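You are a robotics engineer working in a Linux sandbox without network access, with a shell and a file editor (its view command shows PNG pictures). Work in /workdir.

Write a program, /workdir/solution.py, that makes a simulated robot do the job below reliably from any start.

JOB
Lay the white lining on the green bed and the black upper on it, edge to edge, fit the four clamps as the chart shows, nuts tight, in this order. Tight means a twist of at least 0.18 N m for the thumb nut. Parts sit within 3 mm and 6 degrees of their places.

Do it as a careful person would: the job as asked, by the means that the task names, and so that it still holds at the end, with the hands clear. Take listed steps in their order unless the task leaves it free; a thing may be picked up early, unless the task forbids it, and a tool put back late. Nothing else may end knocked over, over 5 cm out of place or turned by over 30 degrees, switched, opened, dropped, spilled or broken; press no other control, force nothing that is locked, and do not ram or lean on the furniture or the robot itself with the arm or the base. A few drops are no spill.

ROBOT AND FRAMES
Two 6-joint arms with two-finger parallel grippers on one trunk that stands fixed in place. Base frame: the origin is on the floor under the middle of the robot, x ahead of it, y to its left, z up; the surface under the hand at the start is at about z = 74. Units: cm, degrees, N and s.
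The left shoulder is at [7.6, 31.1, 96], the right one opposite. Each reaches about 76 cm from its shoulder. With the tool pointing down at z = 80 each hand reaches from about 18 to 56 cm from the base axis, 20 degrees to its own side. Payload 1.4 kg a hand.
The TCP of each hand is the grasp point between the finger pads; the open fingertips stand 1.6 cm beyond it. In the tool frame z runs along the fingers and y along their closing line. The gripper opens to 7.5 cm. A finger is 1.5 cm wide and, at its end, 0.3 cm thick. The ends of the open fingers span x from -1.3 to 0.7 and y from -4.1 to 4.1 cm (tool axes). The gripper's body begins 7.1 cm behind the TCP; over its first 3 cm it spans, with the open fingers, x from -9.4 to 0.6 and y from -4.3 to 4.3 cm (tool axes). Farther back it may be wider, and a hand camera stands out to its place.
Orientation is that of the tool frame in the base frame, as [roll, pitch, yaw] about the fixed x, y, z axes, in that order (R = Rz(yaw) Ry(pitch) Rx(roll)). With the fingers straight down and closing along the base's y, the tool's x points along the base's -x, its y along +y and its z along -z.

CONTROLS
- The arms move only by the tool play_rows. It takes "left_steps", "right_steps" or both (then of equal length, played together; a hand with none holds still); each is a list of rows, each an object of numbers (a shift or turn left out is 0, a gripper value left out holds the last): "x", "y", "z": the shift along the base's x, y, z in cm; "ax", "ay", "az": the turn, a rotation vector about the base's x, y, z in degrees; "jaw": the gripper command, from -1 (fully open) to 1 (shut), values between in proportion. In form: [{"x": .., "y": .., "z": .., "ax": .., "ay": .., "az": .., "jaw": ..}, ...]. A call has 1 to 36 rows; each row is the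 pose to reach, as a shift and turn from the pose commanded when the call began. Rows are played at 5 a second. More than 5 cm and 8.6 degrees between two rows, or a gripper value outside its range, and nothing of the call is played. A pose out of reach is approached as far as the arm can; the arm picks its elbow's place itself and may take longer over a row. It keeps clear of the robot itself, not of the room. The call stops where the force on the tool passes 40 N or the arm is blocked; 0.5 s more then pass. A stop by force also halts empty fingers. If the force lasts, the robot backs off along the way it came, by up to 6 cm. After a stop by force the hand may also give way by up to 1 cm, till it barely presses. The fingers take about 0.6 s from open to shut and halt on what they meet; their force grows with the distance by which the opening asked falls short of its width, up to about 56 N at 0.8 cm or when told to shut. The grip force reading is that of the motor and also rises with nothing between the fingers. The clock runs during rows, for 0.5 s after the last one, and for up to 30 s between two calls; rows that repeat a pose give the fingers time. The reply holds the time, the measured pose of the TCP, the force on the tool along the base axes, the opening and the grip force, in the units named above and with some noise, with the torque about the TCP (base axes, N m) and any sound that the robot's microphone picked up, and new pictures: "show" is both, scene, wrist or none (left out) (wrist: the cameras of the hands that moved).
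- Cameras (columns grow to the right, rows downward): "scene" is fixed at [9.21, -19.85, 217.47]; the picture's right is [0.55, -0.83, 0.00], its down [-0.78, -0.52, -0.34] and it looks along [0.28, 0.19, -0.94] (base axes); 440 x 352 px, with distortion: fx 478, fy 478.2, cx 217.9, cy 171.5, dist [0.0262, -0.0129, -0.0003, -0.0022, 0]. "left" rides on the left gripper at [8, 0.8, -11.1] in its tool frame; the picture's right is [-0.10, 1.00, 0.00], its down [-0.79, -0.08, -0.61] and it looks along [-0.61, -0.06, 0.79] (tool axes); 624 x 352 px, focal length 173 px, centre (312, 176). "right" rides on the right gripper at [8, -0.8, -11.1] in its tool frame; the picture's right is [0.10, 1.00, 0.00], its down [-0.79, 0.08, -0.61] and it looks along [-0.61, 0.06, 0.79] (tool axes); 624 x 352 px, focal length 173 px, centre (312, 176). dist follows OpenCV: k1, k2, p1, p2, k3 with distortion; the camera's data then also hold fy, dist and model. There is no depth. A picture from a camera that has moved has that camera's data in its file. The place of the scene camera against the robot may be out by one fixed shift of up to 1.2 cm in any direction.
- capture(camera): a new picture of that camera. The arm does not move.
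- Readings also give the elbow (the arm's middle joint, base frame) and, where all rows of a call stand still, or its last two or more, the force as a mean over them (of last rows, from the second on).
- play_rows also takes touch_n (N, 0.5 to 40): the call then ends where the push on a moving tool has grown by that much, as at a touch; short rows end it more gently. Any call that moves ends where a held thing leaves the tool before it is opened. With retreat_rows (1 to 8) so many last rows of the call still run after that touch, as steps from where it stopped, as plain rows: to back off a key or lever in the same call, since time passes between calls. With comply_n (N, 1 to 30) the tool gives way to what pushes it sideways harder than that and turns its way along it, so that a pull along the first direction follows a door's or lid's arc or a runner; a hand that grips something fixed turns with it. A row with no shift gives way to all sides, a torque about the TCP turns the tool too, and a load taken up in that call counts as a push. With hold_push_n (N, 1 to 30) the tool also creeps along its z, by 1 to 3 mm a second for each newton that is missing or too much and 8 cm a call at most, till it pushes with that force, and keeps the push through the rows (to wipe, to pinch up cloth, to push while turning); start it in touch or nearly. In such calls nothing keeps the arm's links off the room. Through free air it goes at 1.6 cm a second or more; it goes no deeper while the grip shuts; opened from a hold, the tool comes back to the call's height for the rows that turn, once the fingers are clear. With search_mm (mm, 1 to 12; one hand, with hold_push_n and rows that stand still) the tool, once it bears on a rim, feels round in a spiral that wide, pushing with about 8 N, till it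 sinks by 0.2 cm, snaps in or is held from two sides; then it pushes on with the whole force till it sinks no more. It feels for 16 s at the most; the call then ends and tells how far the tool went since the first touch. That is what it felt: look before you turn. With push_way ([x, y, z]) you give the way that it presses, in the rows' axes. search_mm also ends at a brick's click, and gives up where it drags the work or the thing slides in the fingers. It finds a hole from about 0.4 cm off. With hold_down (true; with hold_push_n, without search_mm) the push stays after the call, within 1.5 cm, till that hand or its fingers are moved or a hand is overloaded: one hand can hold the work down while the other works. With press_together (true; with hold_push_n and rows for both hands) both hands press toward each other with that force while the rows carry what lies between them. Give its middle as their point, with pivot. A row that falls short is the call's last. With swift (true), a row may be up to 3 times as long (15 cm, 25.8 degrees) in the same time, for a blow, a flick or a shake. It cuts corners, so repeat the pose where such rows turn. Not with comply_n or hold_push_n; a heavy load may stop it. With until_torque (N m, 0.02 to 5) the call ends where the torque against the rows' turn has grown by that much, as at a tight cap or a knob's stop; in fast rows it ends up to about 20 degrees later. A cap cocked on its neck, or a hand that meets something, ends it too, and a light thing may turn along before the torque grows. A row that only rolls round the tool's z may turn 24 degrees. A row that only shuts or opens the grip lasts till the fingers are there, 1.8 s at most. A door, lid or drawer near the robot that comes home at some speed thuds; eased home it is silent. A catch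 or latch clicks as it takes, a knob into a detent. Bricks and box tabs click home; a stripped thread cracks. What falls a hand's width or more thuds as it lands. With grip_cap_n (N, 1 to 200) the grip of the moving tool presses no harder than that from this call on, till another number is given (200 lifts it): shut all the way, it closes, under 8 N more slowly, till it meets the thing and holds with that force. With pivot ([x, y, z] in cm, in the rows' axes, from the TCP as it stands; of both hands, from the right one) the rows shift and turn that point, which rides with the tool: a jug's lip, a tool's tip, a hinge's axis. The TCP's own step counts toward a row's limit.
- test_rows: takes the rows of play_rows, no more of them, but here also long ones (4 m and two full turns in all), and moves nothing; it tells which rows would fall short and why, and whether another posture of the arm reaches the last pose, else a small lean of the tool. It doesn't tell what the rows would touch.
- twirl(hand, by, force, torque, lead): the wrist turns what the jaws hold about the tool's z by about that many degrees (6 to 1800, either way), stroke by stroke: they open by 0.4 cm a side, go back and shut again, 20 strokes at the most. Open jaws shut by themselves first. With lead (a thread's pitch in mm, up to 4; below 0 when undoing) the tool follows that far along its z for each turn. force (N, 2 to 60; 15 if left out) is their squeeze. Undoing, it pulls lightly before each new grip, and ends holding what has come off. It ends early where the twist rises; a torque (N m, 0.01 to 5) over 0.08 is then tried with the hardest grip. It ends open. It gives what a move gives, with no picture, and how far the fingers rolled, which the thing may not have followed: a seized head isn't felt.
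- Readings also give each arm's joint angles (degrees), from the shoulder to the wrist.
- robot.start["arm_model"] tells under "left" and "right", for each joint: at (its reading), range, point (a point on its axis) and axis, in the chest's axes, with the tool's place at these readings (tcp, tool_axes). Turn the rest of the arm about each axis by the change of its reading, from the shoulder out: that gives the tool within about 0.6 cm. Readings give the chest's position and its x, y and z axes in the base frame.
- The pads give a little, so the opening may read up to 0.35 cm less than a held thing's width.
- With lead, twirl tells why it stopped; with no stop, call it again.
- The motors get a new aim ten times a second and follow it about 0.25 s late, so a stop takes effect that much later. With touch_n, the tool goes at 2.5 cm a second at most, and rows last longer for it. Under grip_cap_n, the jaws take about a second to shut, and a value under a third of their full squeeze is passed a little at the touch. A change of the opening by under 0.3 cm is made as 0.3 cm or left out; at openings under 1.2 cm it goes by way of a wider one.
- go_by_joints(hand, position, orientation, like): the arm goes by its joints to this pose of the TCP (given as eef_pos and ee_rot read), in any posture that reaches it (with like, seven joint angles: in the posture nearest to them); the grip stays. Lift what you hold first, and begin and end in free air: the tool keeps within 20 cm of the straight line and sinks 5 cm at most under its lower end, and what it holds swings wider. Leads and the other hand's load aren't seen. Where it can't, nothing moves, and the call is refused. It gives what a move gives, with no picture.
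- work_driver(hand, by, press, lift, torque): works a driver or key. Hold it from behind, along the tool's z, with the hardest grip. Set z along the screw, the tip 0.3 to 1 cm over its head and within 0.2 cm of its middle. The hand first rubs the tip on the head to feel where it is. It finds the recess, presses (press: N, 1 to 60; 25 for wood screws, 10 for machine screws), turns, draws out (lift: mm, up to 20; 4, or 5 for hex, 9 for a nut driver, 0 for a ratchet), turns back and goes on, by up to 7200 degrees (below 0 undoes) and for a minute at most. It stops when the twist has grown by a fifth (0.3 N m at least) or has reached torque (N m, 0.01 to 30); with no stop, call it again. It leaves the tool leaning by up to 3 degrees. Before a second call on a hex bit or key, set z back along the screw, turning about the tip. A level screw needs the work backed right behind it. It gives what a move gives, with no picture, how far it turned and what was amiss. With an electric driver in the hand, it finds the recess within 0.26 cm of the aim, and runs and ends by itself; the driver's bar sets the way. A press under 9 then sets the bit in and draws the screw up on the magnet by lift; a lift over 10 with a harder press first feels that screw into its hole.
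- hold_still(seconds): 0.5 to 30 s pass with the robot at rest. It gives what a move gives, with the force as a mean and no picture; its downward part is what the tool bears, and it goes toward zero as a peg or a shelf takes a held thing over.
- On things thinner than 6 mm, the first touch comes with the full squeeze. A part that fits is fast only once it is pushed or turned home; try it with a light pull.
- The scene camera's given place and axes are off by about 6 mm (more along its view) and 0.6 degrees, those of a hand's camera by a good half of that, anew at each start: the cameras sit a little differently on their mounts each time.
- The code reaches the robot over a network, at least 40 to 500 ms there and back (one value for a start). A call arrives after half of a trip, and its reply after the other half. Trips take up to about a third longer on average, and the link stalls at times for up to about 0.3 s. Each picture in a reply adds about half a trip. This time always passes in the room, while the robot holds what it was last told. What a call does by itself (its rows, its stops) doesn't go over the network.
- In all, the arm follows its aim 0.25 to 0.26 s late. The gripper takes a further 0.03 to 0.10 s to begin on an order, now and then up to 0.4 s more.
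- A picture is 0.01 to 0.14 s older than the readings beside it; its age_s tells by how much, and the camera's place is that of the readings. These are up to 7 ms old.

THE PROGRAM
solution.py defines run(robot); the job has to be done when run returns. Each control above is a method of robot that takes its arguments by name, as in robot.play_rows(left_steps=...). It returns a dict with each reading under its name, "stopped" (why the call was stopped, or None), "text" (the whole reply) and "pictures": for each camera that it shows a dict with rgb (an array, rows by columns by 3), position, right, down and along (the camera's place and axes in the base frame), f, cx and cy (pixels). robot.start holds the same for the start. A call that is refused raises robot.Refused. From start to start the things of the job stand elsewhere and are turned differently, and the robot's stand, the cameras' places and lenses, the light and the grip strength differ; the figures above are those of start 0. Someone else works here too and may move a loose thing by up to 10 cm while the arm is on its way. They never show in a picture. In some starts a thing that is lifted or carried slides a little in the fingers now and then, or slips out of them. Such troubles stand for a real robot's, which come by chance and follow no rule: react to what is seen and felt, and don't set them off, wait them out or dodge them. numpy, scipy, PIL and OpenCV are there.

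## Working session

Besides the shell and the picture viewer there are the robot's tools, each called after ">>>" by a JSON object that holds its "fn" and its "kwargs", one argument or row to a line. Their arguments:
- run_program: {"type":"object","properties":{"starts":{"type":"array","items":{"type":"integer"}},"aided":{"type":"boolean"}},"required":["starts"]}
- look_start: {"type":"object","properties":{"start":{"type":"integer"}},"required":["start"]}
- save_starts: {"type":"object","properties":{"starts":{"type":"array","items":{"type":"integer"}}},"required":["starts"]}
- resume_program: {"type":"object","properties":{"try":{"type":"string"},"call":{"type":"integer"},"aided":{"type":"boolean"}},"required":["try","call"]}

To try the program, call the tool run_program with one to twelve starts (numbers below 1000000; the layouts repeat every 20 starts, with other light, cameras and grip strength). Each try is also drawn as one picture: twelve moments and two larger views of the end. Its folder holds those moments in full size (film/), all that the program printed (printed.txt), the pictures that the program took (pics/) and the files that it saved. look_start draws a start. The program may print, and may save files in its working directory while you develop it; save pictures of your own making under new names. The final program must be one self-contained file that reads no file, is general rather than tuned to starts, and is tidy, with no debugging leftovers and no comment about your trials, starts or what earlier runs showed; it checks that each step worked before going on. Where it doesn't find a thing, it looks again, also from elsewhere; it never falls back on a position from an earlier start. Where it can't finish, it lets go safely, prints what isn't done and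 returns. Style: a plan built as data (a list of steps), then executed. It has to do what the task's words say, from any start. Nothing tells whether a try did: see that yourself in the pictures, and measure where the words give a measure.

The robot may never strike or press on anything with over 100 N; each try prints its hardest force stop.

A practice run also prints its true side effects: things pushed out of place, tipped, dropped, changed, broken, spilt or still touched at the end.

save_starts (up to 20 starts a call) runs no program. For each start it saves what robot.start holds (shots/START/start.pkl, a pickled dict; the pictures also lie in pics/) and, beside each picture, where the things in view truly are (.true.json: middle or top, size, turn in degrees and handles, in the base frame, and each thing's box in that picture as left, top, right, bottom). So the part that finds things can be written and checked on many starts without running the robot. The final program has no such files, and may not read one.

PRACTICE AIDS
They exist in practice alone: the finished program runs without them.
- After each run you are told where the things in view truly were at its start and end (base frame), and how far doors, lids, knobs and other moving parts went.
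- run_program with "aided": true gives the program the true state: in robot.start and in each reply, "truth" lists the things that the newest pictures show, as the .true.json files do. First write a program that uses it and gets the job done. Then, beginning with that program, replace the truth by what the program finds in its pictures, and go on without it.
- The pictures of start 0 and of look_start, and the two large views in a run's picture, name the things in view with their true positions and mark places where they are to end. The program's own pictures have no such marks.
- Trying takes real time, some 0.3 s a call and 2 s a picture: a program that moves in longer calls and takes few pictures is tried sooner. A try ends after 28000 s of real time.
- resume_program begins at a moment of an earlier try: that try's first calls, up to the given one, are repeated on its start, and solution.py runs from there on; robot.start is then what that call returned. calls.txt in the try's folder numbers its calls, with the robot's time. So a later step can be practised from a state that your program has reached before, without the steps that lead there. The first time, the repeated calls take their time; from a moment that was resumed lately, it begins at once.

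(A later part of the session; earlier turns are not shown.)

```bash
cd /workdir; cat src/10_geometry.py src/20_arm.py
```

```text
"""Loads a stitching pallet: lining, upper, four finger clamps, four thumb nuts.

The arms read their own pose wrongly by degrees, so each arm is calibrated as it works, from
what its hand camera sees of the pallet and of its own fingers. Lengths are in cm and angles in
radians, except where a name says otherwise. A pose is a 4 x 4 matrix; a place is (x, y, yaw).
"""
import cv2
import numpy as np
from scipy import ndimage, spatial

DEG = np.pi / 180
UP = np.array([0.0, 0.0, 1.0])
SIDES = ("left", "right")


# ---------------------------------------------------------------- geometry

def turn(vector):
    return cv2.Rodrigues(np.asarray(vector, float))[0]


def turn_vector(rotation):
    return cv2.Rodrigues(np.ascontiguousarray(rotation))[0].ravel()


def pose(position, rotation=np.eye(3)):
    result = np.eye(4)
    result[:3, :3] = rotation
    result[:3, 3] = position
    return result


def inverse(frame):
    return pose(-frame[:3, :3].T @ frame[:3, 3], frame[:3, :3].T)


def apply(frame, points):
    return np.asarray(points, float) @ frame[:3, :3].T + frame[:3, 3]


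def nudged(frame, step):
    """The frame shifted by step[:3] and turned about its own origin by step[3:], in world axes."""
    return pose(frame[:3, 3] + step[:3], turn(step[3:]) @ frame[:3, :3])


def shifted(frame, shift):
    return pose(frame[:3, 3] + shift, frame[:3, :3])


def difference(goal, frame):
    """The step for which nudged(frame, step) is the goal."""
    return np.r_[goal[:3, 3] - frame[:3, 3], turn_vector(goal[:3, :3] @ frame[:3, :3].T)]


def flat_pose(place, z):
    return pose([place[0], place[1], z], turn([0, 0, place[2]]))


def place_of(frame):
    return np.array([frame[0, 3], frame[1, 3], np.arctan2(frame[1, 0], frame[0, 0])])


def tool_pose(position, yaw, pitch=0.0, roll=0.0):
    """Fingers down, the hand camera looking toward yaw; pitch swings the tips that way too."""
    rotation = turn([0, 0, yaw]) @ turn([0, -pitch, 0]) @ turn([roll, 0, 0])
    return pose(position, rotation @ np.diag([-1.0, 1.0, -1.0]))


def yaw_of(tool):
    return np.arctan2(-tool[0, 1], tool[1, 1])


def wrapped(angle):
    return (angle + np.pi) % (2 * np.pi) - np.pi


def unit(vectors):
    return vectors / np.maximum(np.linalg.norm(vectors, axis=-1, keepdims=True), 1e-9)


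def cross(a, b):
    return np.stack([a[..., 1] * b[..., 2] - a[..., 2] * b[..., 1],
                     a[..., 2] * b[..., 0] - a[..., 0] * b[..., 2],
                     a[..., 0] * b[..., 1] - a[..., 1] * b[..., 0]], -1)


def at_height(points, z):
    return np.column_stack([points, np.full(len(points), z)])


def mirrored(half):
    """A closed polygon, counterclockwise, from its half on the +y side given from -x on."""
    half = np.array(half, float)
    other = half * [1, -1]
    return np.vstack([other, half[::-1][half[::-1, 1] > 0]])


def circle(radius, count=24):
    angles = np.arange(count) * 2 * np.pi / count
    return radius * np.column_stack([np.cos(angles), np.sin(angles)])


def prism(polygon, low, high):
    return np.vstack([at_height(polygon, low), at_height(polygon, high)])


def along_edges(polygon, spacing, corner_gap=0.0):
    """Evenly spaced points on a closed polygon with their tangents, but none at sharp corners."""
    polygon = np.asarray(polygon, float)
    sides = np.roll(polygon, -1, 0) - polygon
    ends = np.r_[0, np.cumsum(np.linalg.norm(sides, axis=1))]
    count = max(int(ends[-1] / spacing), 4)
    runs = (np.arange(count) + 0.5) * ends[-1] / count
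    index = np.searchsorted(ends, runs) - 1
    tangents = unit(sides)
    points = polygon[index] + tangents[index] * (runs - ends[index])[:, None]
    keep = np.ones(count, bool)
    for corner in polygon[(tangents * np.roll(tangents, 1, 0)).sum(1) < 0.7]:
        keep &= np.linalg.norm(points - corner, axis=1) >= corner_gap
    return points[keep], tangents[index][keep]


def depth_inside(polygon, points):
    """Signed distance of each point from the polygon's outline, positive inside."""
    contour = np.asarray(polygon, np.float32)
    return np.array([cv2.pointPolygonTest(contour, (float(p[0]), float(p[1])), True)
                     for p in points])


# ---------------------------------------------------------------- shapes of the things

TABLE_Z = 74.0
PLATE_Z = TABLE_Z + 0.77
BED_Z = TABLE_Z + 1.1
STUD_TOP_Z = PLATE_Z + 2.3

# In the pallet's frame, x from the toe to the heel. A cloth in its place has the same frame.
PLATE = mirrored([(-12.12, 15.13), (11.77, 15.13)])
BED = mirrored([
    (-10.10, 0.00), (-10.06, 1.28), (-9.93, 2.54), (-9.62, 3.77), (-9.33, 4.33), (-9.02, 4.89),
    (-8.60, 5.37), (-8.16, 5.83), (-7.14, 6.59), (-6.02, 7.21), (-4.83, 7.69), (-3.60, 8.08),
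    (-1.75, 8.64), (0.13, 9.06), (2.64, 9.63), (5.78, 10.35), (9.54, 11.22), (10.02, 8.55),
    (10.48, 5.93), (10.71, 4.64), (10.74, 3.32)])
CLOTH = mirrored([
    (-9.87, 0.00), (-9.84, 1.25), (-9.72, 2.49), (-9.45, 3.71), (-9.19, 4.29), (-8.85, 4.82),
    (-8.44, 5.31), (-7.98, 5.74), (-6.95, 6.48), (-5.84, 7.08), (-4.66, 7.54), (-3.46, 7.91),
    (-1.66, 8.45), (0.17, 8.86), (2.61, 9.38), (5.65, 10.06), (9.31, 10.91), (9.65, 8.94),
    (10.05, 6.75), (10.36, 5.45), (10.50, 4.55), (10.45, 3.66), (10.22, 2.83), (9.86, 2.08),
    (9.37, 1.41), (8.70, 0.94), (7.95, 0.58), (7.12, 0.38), (6.24, 0.36), (4.93, 0.56),
    (3.65, 0.93), (2.37, 1.36), (1.48, 1.59), (1.00, 1.61), (0.53, 1.52), (0.11, 1.26),
    (-0.18, 0.88), (-0.36, 0.45), (-0.41, 0.00)])
# Each seat is the place of a clamp: its stud, and the way that its nose points.
SEATS = [(x, side * y, -side * yaw * DEG)
         for x, y, yaw in ((-8.75, 8.0, 52.2), (3.1, 11.3, 79.0)) for side in (1, -1)]
PIN_BEHIND_STUD = 2.2
BRACKETS = mirrored([(-1.2, 17.5), (1.6, 17.5)])

# One finger's silhouette as its camera sees it: x and z in the tool frame, y from the pad.
FINGER = np.array([(-4.656, 0.202, -3.255), (-0.580, -0.020, 1.370), (0.565, 0.056, 1.689),
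                   (0.703, 0.265, 1.543), (0.717, 0.736, -1.177), (0.735, 2.396, -5.205)])
TIP = 1.6
FULL_GAP = 7.5


def hand_points(gap):
    """Points all over the hand's outside, in the tool frame, closer together at the fingers."""
    finger = np.array([(0.7, 2.7, -5.4), (0.7, 0.75, -1.2), (0.7, 0.3, 1.65), (-0.6, 0.3, 1.5),
                       (-4.7, 1.3, -3.3), (-9.6, 2.7, -5.4)]) + [0, gap / 2, 0]
    edges = [np.linspace(*finger[k:k + 2], count) for k, count in enumerate((2, 4, 3, 7, 3))]
    body = [(-9.4, 4.6, -7), (0.6, 4.6, -7), (-9, 4.6, -12), (-12.5, 4, -15.5), (-12.5, 4, -22),
            (10.3, 1.8, -12.3), (8.8, 1.8, -10.8), (9.6, 0, -11.5), (5, 2, -9)]
    half = np.vstack(edges + [body])
    return np.vstack([half, half * [1, -1, 1]])


class Kind:
    """The shape of a clamp or a nut: convex solids on z = 0, round the hole for the stud."""

    def __init__(self, name, solids, holes, width, channel):
        self.name, self.solids, self.width, self.channel = name, solids, width, channel
        self.corners = np.vstack(solids)
        self.height = self.corners[:, 2].max()
        self.half_length = self.corners[:, 0].max()
        self.holes = at_height(holes, self.height)


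class Cloth:
    """A layer of the shoe, with the channels that show it on the table and on the bed.

    Let go, it springs a little toward the heel. The lining can still be slid into place then.
    """

    def __init__(self, name, thickness, on_table, on_bed, spring, allowed_miss):
        self.name, self.thickness, self.on_table, self.on_bed = name, thickness, on_table, on_bed
        self.spring, self.allowed_miss = spring, allowed_miss


LINING = Cloth("lining", 0.2, "warm", "pale", 0.2, 0.6)
UPPER = Cloth("upper", 0.3, "dark", "dark", 0.2, 0.2)
CLAMP = Kind("clamp", [prism(mirrored([(-3.2, 1.1), (1.2, 1.1)]), 0, 1.6),
                       prism(mirrored([(-3.2, 1.1), (1.2, 1.1), (3.0, 0.68)]), 0.83, 1.6)],
             [(0, 0), (-PIN_BEHIND_STUD, 0)], 2.2, "red")
NUT = Kind("nut", [np.vstack([prism(circle(1.26), 0.12, 1.28), prism(circle(1.14), 0, 1.4)])],
           [(0, 0)], 2.5, "brass")
# The chart stands behind the pallet and leans back; its frame is at the middle of its foot.
CHART_HALF_WIDTH, CHART_DEPTH, CHART_LEAN = 21.0, 19.3, 30 * DEG
CHART_FACE = np.array([np.sin(CHART_LEAN), 0, np.cos(CHART_LEAN)])
CHART = np.array([point + [0, y, 0] for y in (-CHART_HALF_WIDTH, CHART_HALF_WIDTH)
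                  for point in (np.zeros(3), 30.6 * CHART_FACE, np.array([CHART_DEPTH, 0, 0]))])


# ---------------------------------------------------------------- arms

JOINTS = [0, 1, 3, 4, 5, 6]
FRICTION_LAG = np.array([0.22, 0.92, 0.50, 0.48, 0.48, 0.38]) * DEG
LAG_SCATTER = 0.18 * DEG
SHOULDER_STIFFNESS = 5000.0
TRUNK = np.array([17.1, 44.0, 86.0])
# Errors of an arm: joint zeros, place and turn of its base and of its camera, play, sag.
ZERO, BASE, MOUNT, PLAY, SAG = (slice(0, 6), slice(6, 12), slice(12, 18), slice(18, 24),
                                slice(24, 27))
ERROR_SPREAD = np.r_[np.array([2.0, 0.8, 0.8, 3.0, 3.0, 3.0]) * DEG,
                     [3.5, 3.5, 1.2], np.array([0.7, 0.7, 4.0]) * DEG,
                     [0.3] * 3, [0.35 * DEG] * 3, [0.08 * DEG] * 6, [0.3 * DEG] * 3]
USUAL_ERRORS = np.r_[np.zeros(18), np.array([-0.12, -0.04, 0, -0.03, -0.08, -0.03]) * DEG,
                     np.zeros(3)]


def read_tool(reply, side):
    roll, pitch, yaw = np.array(reply[side + "_ee_rot"]) * DEG
    rotation = turn([0, 0, yaw]) @ turn([0, pitch, 0]) @ turn([roll, 0, 0])
    return pose(reply[side + "_eef_pos"], rotation)


def nearest_rotation(columns):
    left, _, right = np.linalg.svd(np.column_stack(columns))
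    return left @ right


def read_camera(picture):
    axes = nearest_rotation([picture["right"], picture["down"], picture["along"]])
    return pose(picture["position"], axes)


class Arm:
    """One arm's kinematics, both as its motors read them and as the pictures show them to be."""

    def __init__(self, start, side):
        model = start["arm_model"][side]
        chest = pose(start["chest position"], nearest_rotation(start["chest axes"]))
        self.side = side
        self.sign = 1 if side == "left" else -1
        self.reference = np.array(model["at"])[JOINTS] * DEG
        self.limits = np.array(model["range"])[JOINTS] * DEG
        self.points = apply(chest, np.array(model["point"])[JOINTS])
        self.axes = unit(np.array(model["axis"])[JOINTS] @ chest[:3, :3].T)
        self.reference_tool = chest @ pose(model["tcp"], nearest_rotation(model["tool_axes"]))
        self.mount = inverse(read_tool(start, side)) @ read_camera(start["pictures"][side])
        self.measure_links()
        self.errors = USUAL_ERRORS.copy()
        self.covariance = np.diag(ERROR_SPREAD ** 2)
        self.sightings = []
        self.finger_sightings = []
        self.lose_aim(start)

    def measure_links(self):
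        """The links of the upright arm, as height + 1j * reach, and the TCP from the wrist."""
        tool, points, _ = self.chain(np.array([0, 0, 0, 0, 90, 0]) * DEG)
        wrist = np.r_[points[5, :2], points[4, 2]]
        steps = np.diff(np.vstack([points[:4], wrist]), axis=0)
        self.links = steps[:, 2] + 1j * steps[:, 0]
        self.wrist_to_tcp = -apply(inverse(tool), wrist)

    def read(self, reply):
        self.read_pose = read_tool(reply, self.side)
        joints = np.array(reply[self.side + "_joint angles"])[JOINTS] * DEG
        self.joints = self.solve(self.read_pose, joints, self.chain)[0]
        self.set_aim(self.aim)
        self.gap = reply[self.side + "_finger_gap"]
        self.grip = reply[self.side + "_grip_force"]
        self.force = np.array(reply.get(self.side + "_mean force")
                              or reply[self.side + "_contact_force"])
        self.moment = np.array(reply[self.side + "_moment"])

    def lose_aim(self, reply):
        """The robot has set the commanded pose itself, somewhere near the pose that is read."""
        self.aim = read_tool(reply, self.side)
        self.aim_doubt = np.full(6, (0.5 * DEG) ** 2)
        self.read(reply)

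    def give(self, force):
        """How far below what it touches the hand has to aim, here, to press with this force."""
        return force * self.radius(self.aim[:3, 3]) ** 2 / SHOULDER_STIFFNESS

    def follow_push(self, force):
        """The robot has lowered the commanded pose till the tool presses with this force."""
        below = self.read_pose[2, 3] - self.aim[2, 3]
        self.set_aim(shifted(self.aim, UP * (below - self.give(force + 3))))
        self.aim_doubt = np.maximum(self.aim_doubt, (1.0 * DEG) ** 2)

    def set_aim(self, aim):
        self.aim = aim
        self.lag = self.solve(aim, self.joints, self.chain)[0] - self.joints
        self.play = np.clip(self.lag / (0.5 * self.friction(self.joints)), -1, 1)

    def infer_aim(self, runs):
        """After these last runs through free air, the joints trail the aim by their friction."""
        gain = (np.abs(runs) > DEG) * self.aim_doubt / (self.aim_doubt + LAG_SCATTER ** 2)
        lag = self.lag + gain * (np.sign(runs) * self.friction(self.joints) - self.lag)
        self.aim_doubt = (1 - gain) * self.aim_doubt + (0.04 * DEG) ** 2
        self.set_aim(self.chain(self.joints + lag)[0])

    def margin(self, joints):
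        """How far the joints are from the nearest end of their ranges."""
        return np.minimum(joints - self.limits[:, 0], self.limits[:, 1] - joints).min(-1)

    def chain(self, joints):
        """The tool's pose as the motors would read it, with each joint's point and axis."""
        rotation, shift = np.eye(3), np.zeros(3)
        points, axes = np.empty((6, 3)), np.empty((6, 3))
        for k, (point, axis) in enumerate(zip(self.points, self.axes)):
            points[k], axes[k] = rotation @ point + shift, rotation @ axis
            rotation = rotation @ turn(axis * (joints[k] - self.reference[k]))
            shift = points[k] - rotation @ point
        return pose(shift, rotation) @ self.reference_tool, points, axes

    def sag_loads(self, joints):
        """About how far out the weights lie from the three pitch joints, less the usual."""
        upper = np.sin(joints[1])
        fore = np.sin(joints[1] + joints[2])
        hand = np.sin(joints[1] + joints[2] + joints[3])
        return np.array([upper + 0.7 * fore + 0.3 * hand - 1.1, fore + 0.4 * hand - 0.8, hand])

    def friction(self, joints):
        """By how much each joint trails its aim as it slides; the shoulder's load adds to it."""
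        return FRICTION_LAG * [1, max(1 + self.sag_loads(joints)[0] / 1.1, 0.3), 1, 1, 1, 1]

    def true_chain(self, joints, play=np.zeros(6)):
        true_joints = joints + self.errors[ZERO] + self.errors[PLAY] * play
        true_joints[1:4] += self.errors[SAG] * self.sag_loads(joints)
        tool, points, axes = self.chain(true_joints)
        base = self.base
        return base @ tool, apply(base, points), axes @ base[:3, :3].T

    @property
    def base(self):
        foot = pose(self.points[0])
        return nudged(foot, self.errors[BASE]) @ inverse(foot)

    @property
    def tool(self):
        return self.true_chain(self.joints, self.play)[0]

    @property
    def true_mount(self):
        return nudged(self.mount, self.errors[MOUNT])

    def solve(self, goal, joints, chain=None):
        """The joint readings for a pose of the tool, and whether they reach it."""
        chain = chain or self.true_chain
        joints = joints.copy()
        scale = np.array([1, 1, 1, 20, 20, 20.0])
        for _ in range(30):
            tool, points, axes = chain(joints)
            miss = difference(goal, tool) * scale
            if np.abs(miss).max() < 2e-3:
                return joints, True
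            slopes = np.hstack([cross(axes, tool[:3, 3] - points), axes]) * scale
            step = np.linalg.solve(slopes @ slopes.T + 0.05 * np.eye(6), slopes @ miss)
            joints += step * min(1.0, 0.4 / np.abs(step).max())
        return joints, False

    def bearing(self, position):
        """The direction from the shoulder to this position."""
        return np.arctan2(position[1] - self.points[0, 1], position[0] - self.points[0, 0])

    def radius(self, position):
        return np.hypot(*(position[:2] - self.points[0, :2]))

    def postures(self, tools):
        """Joint readings for any number of poses, without play and sag; nan where too far."""
        tools = inverse(self.base) @ tools
        across, along = tools[..., :3, 0], tools[..., :3, 2]
        wrist = tools[..., :3, 3] - tools[..., :3, :3] @ self.wrist_to_tcp - self.points[0]
        outward = unit(wrist * [1, 1, 0])
        hinge = cross(UP, outward)
        pitch = np.arctan2((along * outward).sum(-1), along[..., 2]) % (2 * np.pi)
        shoulder, upper, fore, link = self.links
        reach = (wrist[..., 2] + 1j * (wrist * outward).sum(-1)
                 - shoulder - link * np.exp(1j * pitch))
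        cosine = (abs(reach) ** 2 - abs(upper) ** 2 - abs(fore) ** 2) / abs(2 * upper * fore)
        elbow = np.arccos(np.clip(cosine, -1, 1)) - np.angle(fore)
        lift = np.angle(reach / (upper + fore * np.exp(1j * elbow)))
        unrolled = np.cos(pitch)[..., None] * outward - np.sin(pitch)[..., None] * UP
        roll = np.arctan2((cross(unrolled, across) * along).sum(-1), (unrolled * across).sum(-1))
        joints = [-self.sign * np.arctan2(outward[..., 1], outward[..., 0]), lift, elbow,
                  pitch - lift - elbow, np.arccos(-self.sign * (along * hinge).sum(-1)),
                  -self.sign * roll]
        return np.where(cosine[..., None] < 0.97, np.stack(joints, -1) - self.errors[ZERO], np.nan)

    def reaches(self, tools, gap=4.5, spare=3 * DEG):
        """Which of the poses lie within the joints' ranges and keep the hand off the trunk."""
        joints = self.postures(tools).reshape(-1, 6)
        good = self.margin(joints) > spare
        hand = np.tile(apply(self.reference_tool, hand_points(gap)), (good.sum(), 1, 1))
        for k in range(5, -1, -1):
            angles = (joints[good, k] - self.reference[k])[:, None, None]
            arms = hand - self.points[k]
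            across = cross(self.axes[k], arms)
            hand += np.sin(angles) * across + (1 - np.cos(angles)) * cross(self.axes[k], across)
        good[good] = (np.abs(hand) > TRUNK).any(2).all(1)
        return good.reshape(tools.shape[:-2])

    def leaned(self, tool, angle):
        """The pose with its fingers swung away from the shoulder."""
        bearing = self.bearing(tool[:3, 3])
        return nudged(tool, angle * np.array([0, 0, 0, np.sin(bearing), -np.cos(bearing), 0]))

    def eased(self, tool):
        """The pose, leaned as far as the arm needs to reach it."""
        for angle in np.arange(0, 61, 5) * DEG:
            if self.reaches(self.leaned(tool, angle)):
                return self.leaned(tool, angle)
        raise Trouble("the %s arm can't reach %s" % (self.side, tool[:3, 3].round()))

    def camera_model(self, joints, play):
        """The camera's pose, its slopes by the errors, and the scatter that they don't explain."""
        tool, points, axes = self.true_chain(joints, play)
        camera = tool @ self.true_mount
        by_joint = np.hstack([cross(axes, camera[:3, 3] - points), axes]).T
        slopes = np.zeros((6, len(self.errors)))
        slopes[:, ZERO] = by_joint
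        slopes[:, BASE] = np.eye(6)
        slopes[:3, 9:12] = cross(np.eye(3), camera[:3, 3] - points[0]).T
        slopes[:, MOUNT] = np.kron(np.eye(2), tool[:3, :3])
        slopes[:, PLAY] = by_joint * play
        slopes[:, SAG] = by_joint[:, 1:4] * self.sag_loads(joints)
        scatter = (by_joint @ by_joint.T * (0.08 * DEG) ** 2
                   + np.diag([0.02 ** 2] * 3 + [(0.04 * DEG) ** 2] * 3))
        return camera, slopes, scatter

    def expected_camera(self):
        camera, slopes, scatter = self.camera_model(self.joints, self.play)
        return camera, slopes @ self.covariance @ slopes.T + scatter

    def calibrate(self):
        """Finds the errors that best explain all sightings of the pallet and of the fingers."""
        for _ in range(4):
            normal = np.diag(ERROR_SPREAD ** -2.0)
            pull = normal @ (USUAL_ERRORS - self.errors)
            for mount, weight in self.finger_sightings:
                normal[MOUNT, MOUNT] += weight
                pull[MOUNT] += weight @ difference(mount, self.true_mount)
            for joints, play, seen, information in self.sightings:
                camera, slopes, scatter = self.camera_model(joints, play)
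                weight = information @ np.linalg.inv(np.eye(6) + scatter @ information)
                miss = difference(seen, camera)
                if len(self.sightings) > 4:
                    weight = weight / (1 + miss @ weight @ miss / 30)
                normal += slopes.T @ weight @ slopes
                pull += slopes.T @ weight @ miss
            self.covariance = np.linalg.inv(normal)
            self.errors = self.errors + self.covariance @ pull
```

```bash
cd /workdir; cat src/30_vision.py src/32_parts.py
```

```text
# ---------------------------------------------------------------- pictures

def hand_solids(gap):
    """Convex point sets in the tool frame that make up the hand as its camera sees it."""
    finger = np.vstack([FINGER, [(-5.5, 0, -5.3), (0.7, 0, -5.3), (0.7, 2.6, -6.6)]])
    finger = finger + [0, gap / 2, 0]
    body = [(x, y, z) for x in (-9, 0.9) for y in (-5.0, 5.0) for z in (-5.9, -12)]
    return [finger, finger * [1, -1, 1], np.array(body)]


class View:
    """A hand camera's picture, with the camera's pose as far as it is known."""

    def __init__(self, picture, camera, covariance, mount, gap):
        self.rgb = picture["rgb"].astype(np.float32)
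        self.focal = picture["f"]
        self.centre = np.array([picture["cx"], picture["cy"]], float)
        self.camera, self.covariance, self.mount, self.gap = camera, covariance, mount, gap
        red, green, blue = cv2.split(self.rgb)
        warm = (red + green) / 2 - blue
        self.channels = {
            "green": green - (red + blue) / 2,
            "dark": -(red + green + blue) / 3,
            "warm": warm,
            "steel": cv2.GaussianBlur(warm, (0, 0), 0.7),
            "red": red - (green + blue) / 2,
            "brass": np.minimum(red, green) - blue,
            "pale": red,
        }
        self.hidden = np.zeros(red.shape, np.uint8)
        for solid in hand_solids(gap):
            self.hide(solid, mount)

    @property
    def tool(self):
        return self.camera @ inverse(self.mount)

    def hide(self, solid, camera=None, border=3):
        """Leaves the part of the picture that a convex solid covers out of all searches."""
        pixels, depth = self.project(solid, camera)
        if depth.min() > 0.3:
            hull = cv2.convexHull(np.round(np.clip(pixels, -4000, 4000)).astype(np.int32))
            cv2.fillConvexPoly(self.hidden, hull, 1)
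            cv2.polylines(self.hidden, [hull], True, 1, 2 * border)

    def project(self, points, camera=None):
        local = apply(inverse(self.camera if camera is None else camera), points)
        depth = local[..., 2:]
        return local[..., :2] / np.maximum(depth, 0.05) * self.focal + self.centre, depth[..., 0]

    def on_plane(self, pixels, z):
        """Where the rays through these pixels meet a level plane; nan where they don't."""
        flat = (np.asarray(pixels, float) - self.centre) / self.focal
        rays = np.concatenate([flat, np.ones(flat.shape[:-1] + (1,))], -1) @ self.camera[:3, :3].T
        reach = (z - self.camera[2, 3]) / np.where(rays[..., 2:] < -0.05, rays[..., 2:], np.nan)
        return self.camera[:3, 3] + rays * reach

    def shows(self, pixels, masked=True):
        height, width = self.hidden.shape
        inside = ((pixels > 3) & (pixels < [width - 4, height - 4])).all(-1)
        if not masked:
            return inside
        index = np.clip(np.round(pixels), 0, [width - 1, height - 1]).astype(int)
        return inside & (self.hidden[index[..., 1], index[..., 0]] == 0)

    @staticmethod
    def sample(image, pixels):
        if not pixels.size:
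            return np.zeros(pixels.shape[:-1] + image.shape[2:])
        grid = np.ascontiguousarray(pixels, np.float32).reshape(len(pixels), -1, 2)
        values = cv2.remap(image, grid, None, cv2.INTER_LINEAR, borderMode=cv2.BORDER_REPLICATE)
        return values.reshape(pixels.shape[:-1] + image.shape[2:])

    def edges(self, channel, pixels, normals, reach):
        """Along each outward normal, where the channel falls most steeply, and how steeply."""
        runs = np.arange(-reach - 2, reach + 2.01, 0.5)
        across = np.column_stack([-normals[:, 1], normals[:, 0]])
        profile = sum(self.sample(self.channels[channel], (pixels + k * across)[:, None]
                                  + runs[None, :, None] * normals[:, None]) for k in (-1, 0, 1))
        fall = ndimage.gaussian_filter1d(profile / 3, 1.6, axis=1, order=1) * -2
        best = fall[:, 4:-4].argmax(1) + 4
        before, peak, after = (fall[np.arange(len(best)), best + k] for k in (-1, 0, 1))
        fine = 0.5 * (before - after) / np.minimum(before - 2 * peak + after, -1e-6)
        offsets = runs[best] + 0.5 * np.clip(fine, -1, 1)
        return offsets, np.where((peak >= before) & (peak >= after), peak, 0)

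    def tint(self, channel):
        """A colour channel as a share of the brightness, so that shadows count for little."""
        if channel == "dark":
            return -np.log(12 - self.channels["dark"]) / 2
        return self.channels[channel] / (12 - self.channels["dark"])


LEAST_FALL = {"green": 3.0, "dark": 7.0, "warm": 2.5, "steel": 1.2, "red": 4.0, "brass": 4.0,
              "pale": 7.0}
EDGE_NOISE = 0.6


class Body:
    """A rigid thing whose outline is sought in a picture.

    Its outline is a function of the eye's position in the body's frame that gives points and
    tangents, running counterclockwise round the thing as the eye sees it. The spread says how
    far its pose may be off, by a step in world axes; without one it is fixed.
    """

    def __init__(self, frame, outline, channel, spread=None, masked=True, check=None):
        self.frame = self.expected = frame
        self.outline, self.channel, self.masked, self.check = outline, channel, masked, check
        self.spread = None if spread is None else np.maximum(spread, 1e-5)
        self.in_view = self.matched = self.closeness = 0

    def measure(self, view, reach):
        """Finds the outline's edges near where they are expected."""
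        self.points, tangents = self.outline(apply(inverse(self.frame), view.camera[:3, 3]))
        world = apply(self.frame, self.points)
        pixels, depth = view.project(world)
        ahead = view.project(apply(self.frame, self.points + 0.02 * tangents))[0] - pixels
        self.normals = unit(np.column_stack([-ahead[:, 1], ahead[:, 0]]))
        self.visible = (depth > 3) & view.shows(pixels, self.masked)
        pixels = np.where(self.visible[:, None], pixels, 0)
        offsets, fall = view.edges(self.channel, pixels, self.normals, reach)
        self.found = pixels + offsets[:, None] * self.normals
        self.good = (self.visible & (fall > LEAST_FALL[self.channel])
                     & view.shows(self.found, self.masked))
        if self.check:
            self.good &= self.check(view, self.found, self.normals)

    def linearise(self, view):
        """Each edge's miss in pixels, with its slopes by the camera's step and by the body's."""
        world = apply(self.frame, self.points[self.good])
        pixels, depth = view.project(world)
        normals = self.normals[self.good]
        misses = ((self.found[self.good] - pixels) * normals).sum(1)
        inward = -((pixels - view.centre) * normals).sum(1)
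        slopes = np.column_stack([normals * view.focal, inward]) / depth[:, None]
        slopes = slopes @ view.camera[:3, :3].T
        by_camera = -np.hstack([slopes, cross(world - view.camera[:3, 3], slopes)])
        by_body = np.hstack([slopes, cross(world - self.frame[:3, 3], slopes)])
        self.in_view, self.matched = self.visible.sum(), (np.abs(misses) < 1.0).sum()
        self.closeness = (1 / (1 + misses ** 2)).sum()
        return misses, by_camera, by_body

    @property
    def match(self):
        return self.matched / max(self.in_view, 1)


def fit(view, bodies, reaches, move_camera=True):
    """Moves the camera and the loose bodies till their outlines lie on the picture's edges.

    Returns what the picture alone says of the camera: a pose and its information matrix.
    """
    loose = [body for body in bodies if body.spread is not None]
    size = 6 + 6 * len(loose)
    expected = view.camera
    prior = np.linalg.inv(view.covariance) if move_camera else 1e10 * np.eye(6)
    for reach in reaches:
        for body in bodies:
            body.measure(view, reach)
        for _ in range(3):
            normal, pull = np.zeros((size, size)), np.zeros(size)
            for body in bodies:
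                misses, by_camera, by_body = body.linearise(view)
                slopes = np.zeros((len(misses), size))
                slopes[:, :6] = by_camera
                if body in loose:
                    own = slice(6 + 6 * loose.index(body), 12 + 6 * loose.index(body))
                    slopes[:, own] = by_body
                    normal[own, own] += np.diag(body.spread ** -2.0)
                    pull[own] += difference(body.expected, body.frame) / body.spread ** 2
                scale = max(0.5, reach / 4)
                weights = 1 / (1 + (misses / scale) ** 2) / max(EDGE_NOISE, scale) ** 2
                normal += slopes.T @ (slopes * weights[:, None])
                pull += slopes.T @ (misses * weights)
            seen = (normal.copy(), pull.copy(), view.camera)
            normal[:6, :6] += prior
            pull[:6] += prior @ difference(expected, view.camera)
            step = np.linalg.solve(normal, pull)
            view.camera = nudged(view.camera, step[:6])
            for k, body in enumerate(loose):
                body.frame = nudged(body.frame, step[6 + 6 * k:12 + 6 * k])
    if move_camera:
        view.covariance = np.linalg.inv(normal)[:6, :6]
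    normal, pull, camera = seen
    share = normal[:6, 6:] @ np.linalg.inv(normal[6:, 6:])
    information = normal[:6, :6] - share @ normal[6:, :6]
    damping = np.diag([1.0] * 3 + [400.0] * 3)
    step = np.linalg.solve(information + damping, pull[:6] - share @ pull[6:])
    return nudged(camera, step), information


def flat_outline(polygon, spacing, wall=0.0, where=None):
    """The top of a flat thing, or the part of it where a test holds.

    On its near side it shows its wall, which is that high; with None that side is left out.
    """
    points, tangents = (at_height(part, 0) for part in along_edges(polygon, spacing, 0.6))
    if where:
        points, tangents = points[where(points)], tangents[where(points)]

    def outline(eye):
        far = cross(points - eye, tangents)[:, 2] > 0
        if wall is None:
            return points[far], tangents[far]
        return points - np.outer(~far, wall * UP), tangents
    return outline


def finger_outline(gap):
    points, tangents = [], []
    for first, count in ((0, 16), (1, 4), (3, 8), (4, 12)):
        side = FINGER[first + 1] - FINGER[first]
        points += [FINGER[first] + side * k for k in np.linspace(0.15, 0.88, count)]
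        tangents += [-unit(side)] * count
    points = np.array(points) + [0, gap / 2, 0]
    mirror = np.array([1, -1, 1])
    both = np.vstack([points, points * mirror]), np.vstack([tangents, tangents * -mirror])
    return lambda eye: both


BED_OUTLINE = flat_outline(BED, 0.6)
PLATE_OUTLINE = flat_outline(PLATE, 1.2, wall=None)


def green_beside(way):
    """A test that keeps the edges with a broad green inside (way -1) or outside (way 1)."""
    def check(view, pixels, normals):
        beside = pixels[:, None] + way * np.array([[1.5], [3.0]]) * normals[:, None]
        return (view.sample(view.tint("green"), beside) > 0.17).all(1)
    return check


def flat_spread(shift, yaw):
    return np.array([shift, shift, 0.01, 0, 0, yaw])


def find_flat(view, image, polygon, z, middle, reach, yaws=np.arange(0, 360, 10) * DEG):
    """Where, within reach of the middle, a flat shape stands out best as bright in the image.

    The image is laid out on the plane, and the shape's inside is compared with a band round it.
    Gives the place, or None if nothing stands out.
    """
    cell, half = 0.5, 32
    runs = np.arange(-int(reach / cell) - half, int(reach / cell) + half + 1) * cell
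    grid = np.stack(np.meshgrid(middle[0] + runs, middle[1] + runs), -1)
    pixels, depth = view.project(np.dstack([grid, np.full(grid.shape[:2], z)]))
    seen = (view.shows(pixels) & (depth > 3)).astype(np.float32)
    values = view.sample(image, pixels)
    layers = cv2.merge([seen, seen * values, seen * values ** 2])
    best = (1.0, None)
    for yaw in yaws:
        corners = polygon @ turn([0, 0, yaw])[:2, :2].T / cell + half
        shape = cv2.fillPoly(np.zeros((2 * half + 1,) * 2, np.float32),
                             [np.round(corners * 16).astype(np.int32)], 1, shift=4)
        share, means, variance = 1, [], 0.02 ** 2
        for area in (shape - cv2.erode(shape, np.ones((9, 9))),
                     cv2.dilate(shape, np.ones((7, 7))) - shape):
            sums = cv2.filter2D(layers, -1, area / area.sum())[half:-half, half:-half]
            count = np.maximum(sums[..., 0], 1e-3)
            means.append(sums[..., 1] / count)
            variance = variance + np.maximum(sums[..., 2] / count - means[-1] ** 2, 0)
            share = np.minimum(share, count)
        score = (means[0] - means[1]) / np.sqrt(variance) * np.clip(2.5 * share - 0.5, 0, 1)
        if score.max() > best[0]:
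            where = np.unravel_index(score.argmax(), score.shape)
            best = (score.max(), np.r_[grid[half:-half, half:-half][where], yaw])
    return best[1]


def solid_outline(solids, spacing=0.25):
    """The silhouette of convex solids that together make one thing."""
    def outline(eye):
        toward = unit(eye - solids[0].mean(0))
        first = unit(cross(np.array([0.31, 0.57, 0.02]), toward))
        plane = np.column_stack([first, cross(toward, first)])

        def seen(points):
            return 100 * (points - eye) @ plane / ((eye - points) @ toward)[:, None]
        rims = [solid[cv2.convexHull(seen(solid).astype(np.float32), returnPoints=False)[:, 0]]
                for solid in solids]
        found = []
        for rim in rims:
            sides = np.roll(rim, -1, 0) - rim
            counts = np.maximum(np.linalg.norm(sides, axis=1) / spacing, 1).astype(int)
            shares = np.concatenate([(np.arange(count) + 0.5) / count for count in counts])
            sides = np.repeat(sides, counts, 0)
            points = np.repeat(rim, counts, 0) + sides * shares[:, None]
            free = np.ones(len(points), bool)
            for other in rims:
                if other is not rim:
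                    free &= depth_inside(seen(other), seen(points)) < (-0.02 if found else 0.02)
            found.append(np.hstack([points, unit(sides)])[free])
        return np.hsplit(np.vstack(found), 2)
    return outline


def colour_mask(view, kind):
    red, green, blue = cv2.split(cv2.GaussianBlur(view.rgb, (0, 0), 0.7))
    if kind is CLAMP:
        return (red > 1.55 * green + 6) & (green - blue < 0.16 * red) & (blue < 1.3 * green + 6)
    return (green > 1.3 * blue + 6) & (red > 1.03 * green) & (red < 1.7 * green)


class Patch:
    """A window on the pixels of one colour, for comparing them with a part's silhouette."""

    def __init__(self, view, kind, mask, low, high):
        self.view, self.kind = view, kind
        self.low = np.maximum(low, 0).astype(int)
        window = np.s_[self.low[1]:int(max(high[1], 1)), self.low[0]:int(max(high[0], 1))]
        self.free = view.hidden[window] == 0
        self.mask = mask[window] & self.free

    def compare(self, frame):
        """How well a part in this pose fits, and the shift in pixels to the colour near it."""
        shape = np.zeros(self.mask.shape, np.uint8)
        for solid in self.kind.solids:
            pixels = self.view.project(apply(frame, solid))[0] - self.low
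            cv2.fillConvexPoly(shape, cv2.convexHull(np.round(pixels * 16).astype(np.int32)), 1,
                               shift=4)
        whole = shape.sum()
        size = 2 * int(0.3 * np.sqrt(whole)) + 3
        near = self.mask & (cv2.dilate(shape, np.ones((size, size), np.uint8)) > 0)
        shape = (shape > 0) & self.free
        if not near.any() or shape.sum() < 0.3 * whole:
            return 0.0, np.zeros(2)
        shift = np.argwhere(near).mean(0) - np.argwhere(shape).mean(0)
        return (near & shape).sum() / (near | shape).sum(), shift[::-1]

    def settle(self, frame):
        """Slides a standing part onto the colour near it."""
        for _ in range(3):
            middle = apply(frame, [0, 0, self.kind.height / 2])
            pixel = self.view.project(middle)[0] + self.compare(frame)[1]
            frame = shifted(frame, np.nan_to_num(self.view.on_plane(pixel, middle[2]) - middle))
        return self.compare(frame)[0], frame


def hole_darkness(view, kind, frame):
    """How much darker than the top round them the part's holes look, 0 to 1; None if unseen."""
    darkness = []
    for hole in kind.holes:
        middle, ring = (view.project(apply(frame, hole + at_height(circle(radius, 8), 0)))[0]
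                        for radius in (0.12, 0.7))
        if view.shows(middle).all():
            inner, outer = (view.sample(view.rgb, pixels)[:, 0] for pixels in (middle, ring))
            darkness.append(1 - inner.min() / max(np.median(outer), 1))
    return min(darkness, default=None)


class Part:
    """A clamp or a nut where one picture shows it, with the measures of how sure that is."""

    def __init__(self, view, kind, frame, spread, reaches=(3, 2, 2)):
        body = Body(frame, solid_outline(kind.solids), kind.channel, spread)
        fit(view, [body], reaches, move_camera=False)
        self.kind, self.frame = kind, body.frame
        self.match = body.matched / max(body.in_view, 0.4 * len(body.points))
        self.holes = hole_darkness(view, kind, self.frame)
        self.distance = np.linalg.norm(self.position - view.camera[:3, 3])

    @property
    def position(self):
        return self.frame[:3, 3]

    @property
    def score(self):
        return self.match + np.clip(self.holes or 0, 0, 0.4)

    @property
    def sure(self):
        return self.match > 0.7 and (self.holes or 0) > 0.2


def find_parts(view, kind, floor):
    """The parts of this kind that stand upright in the picture; floor gives a place's height."""
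    mask = colour_mask(view, kind)
    count, labels, boxes, middles = cv2.connectedComponentsWithStats(
        (mask & (view.hidden == 0)).astype(np.uint8))
    parts = []
    for label in np.flatnonzero(boxes[1:, 4] > 25) + 1:
        middle = view.on_plane(middles[label], TABLE_Z + kind.height / 2)
        if not np.linalg.norm(middle - view.camera[:3, 3]) < 60:
            continue
        pixels = view.project(apply(pose(middle), kind.corners))[0]
        usual = cv2.contourArea(cv2.convexHull(pixels.astype(np.float32)))
        if not 0.3 * usual < boxes[label, 4] < 4 * usual:
            continue
        seeds = [middles[label]]
        if boxes[label, 4] > 1.3 * usual:
            sizes, ways = np.linalg.eigh(np.cov(np.argwhere(labels == label)[:, ::-1].T))
            seeds += [seeds[0] + side * np.sqrt(sizes[1]) * ways[:, 1] for side in (1, -1)]
        border = np.sqrt(usual)
        patch = Patch(view, kind, mask, boxes[label, :2] - border,
                      boxes[label, :2] + boxes[label, 2:4] + border)
        z = floor(middle)
        for seed in np.nan_to_num(view.on_plane(np.array(seeds), z + kind.height / 2)):
            yaws = np.arange(0, 180, 20) * DEG if kind is CLAMP else [0]
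            overlap, frame = max((patch.settle(flat_pose([*seed[:2], yaw], z)) for yaw in yaws),
                                 key=lambda found: found[0])
            if overlap > 0.5:
                turns = (0, np.pi) if kind is CLAMP else (0,)
                parts += [Part(view, kind, patch.settle(frame @ flat_pose([0, 0, angle], 0))[1],
                               flat_spread(1.0, 0.3 * (kind is CLAMP)),
                               (max(border // 7, 3), 3, 2, 2))
                          for angle in turns]
    best = []
    for part in sorted(parts, key=lambda part: -part.score):
        if part.match > 0.55 and all(
                np.linalg.norm(part.position - other.position) > 2.2 for other in best):
            best.append(part)
    return best


def find_chart(views, pallet):
    """The chart's frame, from its cream foot and sides against the table; None if unseen."""
    foot = [(np.array([0, y, 0]), CHART_FACE, np.array([-1, 0, 0])) for y in np.arange(-20, 21, 2)]
    sides = [(run * CHART_FACE + [0, side * CHART_HALF_WIDTH, 0], np.array([0, -side, 0]),
              np.array([0, side, 0])) for side in (1, -1) for run in np.arange(1, 7)]
    edge, inward, outward = map(np.array, zip(*foot, *sides))
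    pairs = np.vstack([edge + 0.9 * inward, edge + 0.9 * outward])
    grid = np.mgrid[12:36:0.5, -30:30:0.7].reshape(2, -1).T
    places = apply(pallet, at_height(grid, TABLE_Z))
    best = (0.35, None)
    for yaw in place_of(pallet)[2] + np.arange(-24, 25, 2) * DEG:
        points = places[:, None] + pairs @ turn([0, 0, yaw]).T
        contrast = 0
        for view in views:
            pixels, depth = view.project(points)
            warmth = np.where(view.shows(pixels) & (depth > 3),
                              view.sample(view.channels["steel"], pixels), np.nan)
            inner, outer = np.hsplit(warmth, 2)
            contrast += np.nan_to_num(np.clip((inner - outer) / 25, -1, 1)).mean(1) / len(views)
        if contrast.max() > best[0]:
            best = (contrast.max(), pose(places[contrast.argmax()], turn([0, 0, yaw])))
    return best[1]
```

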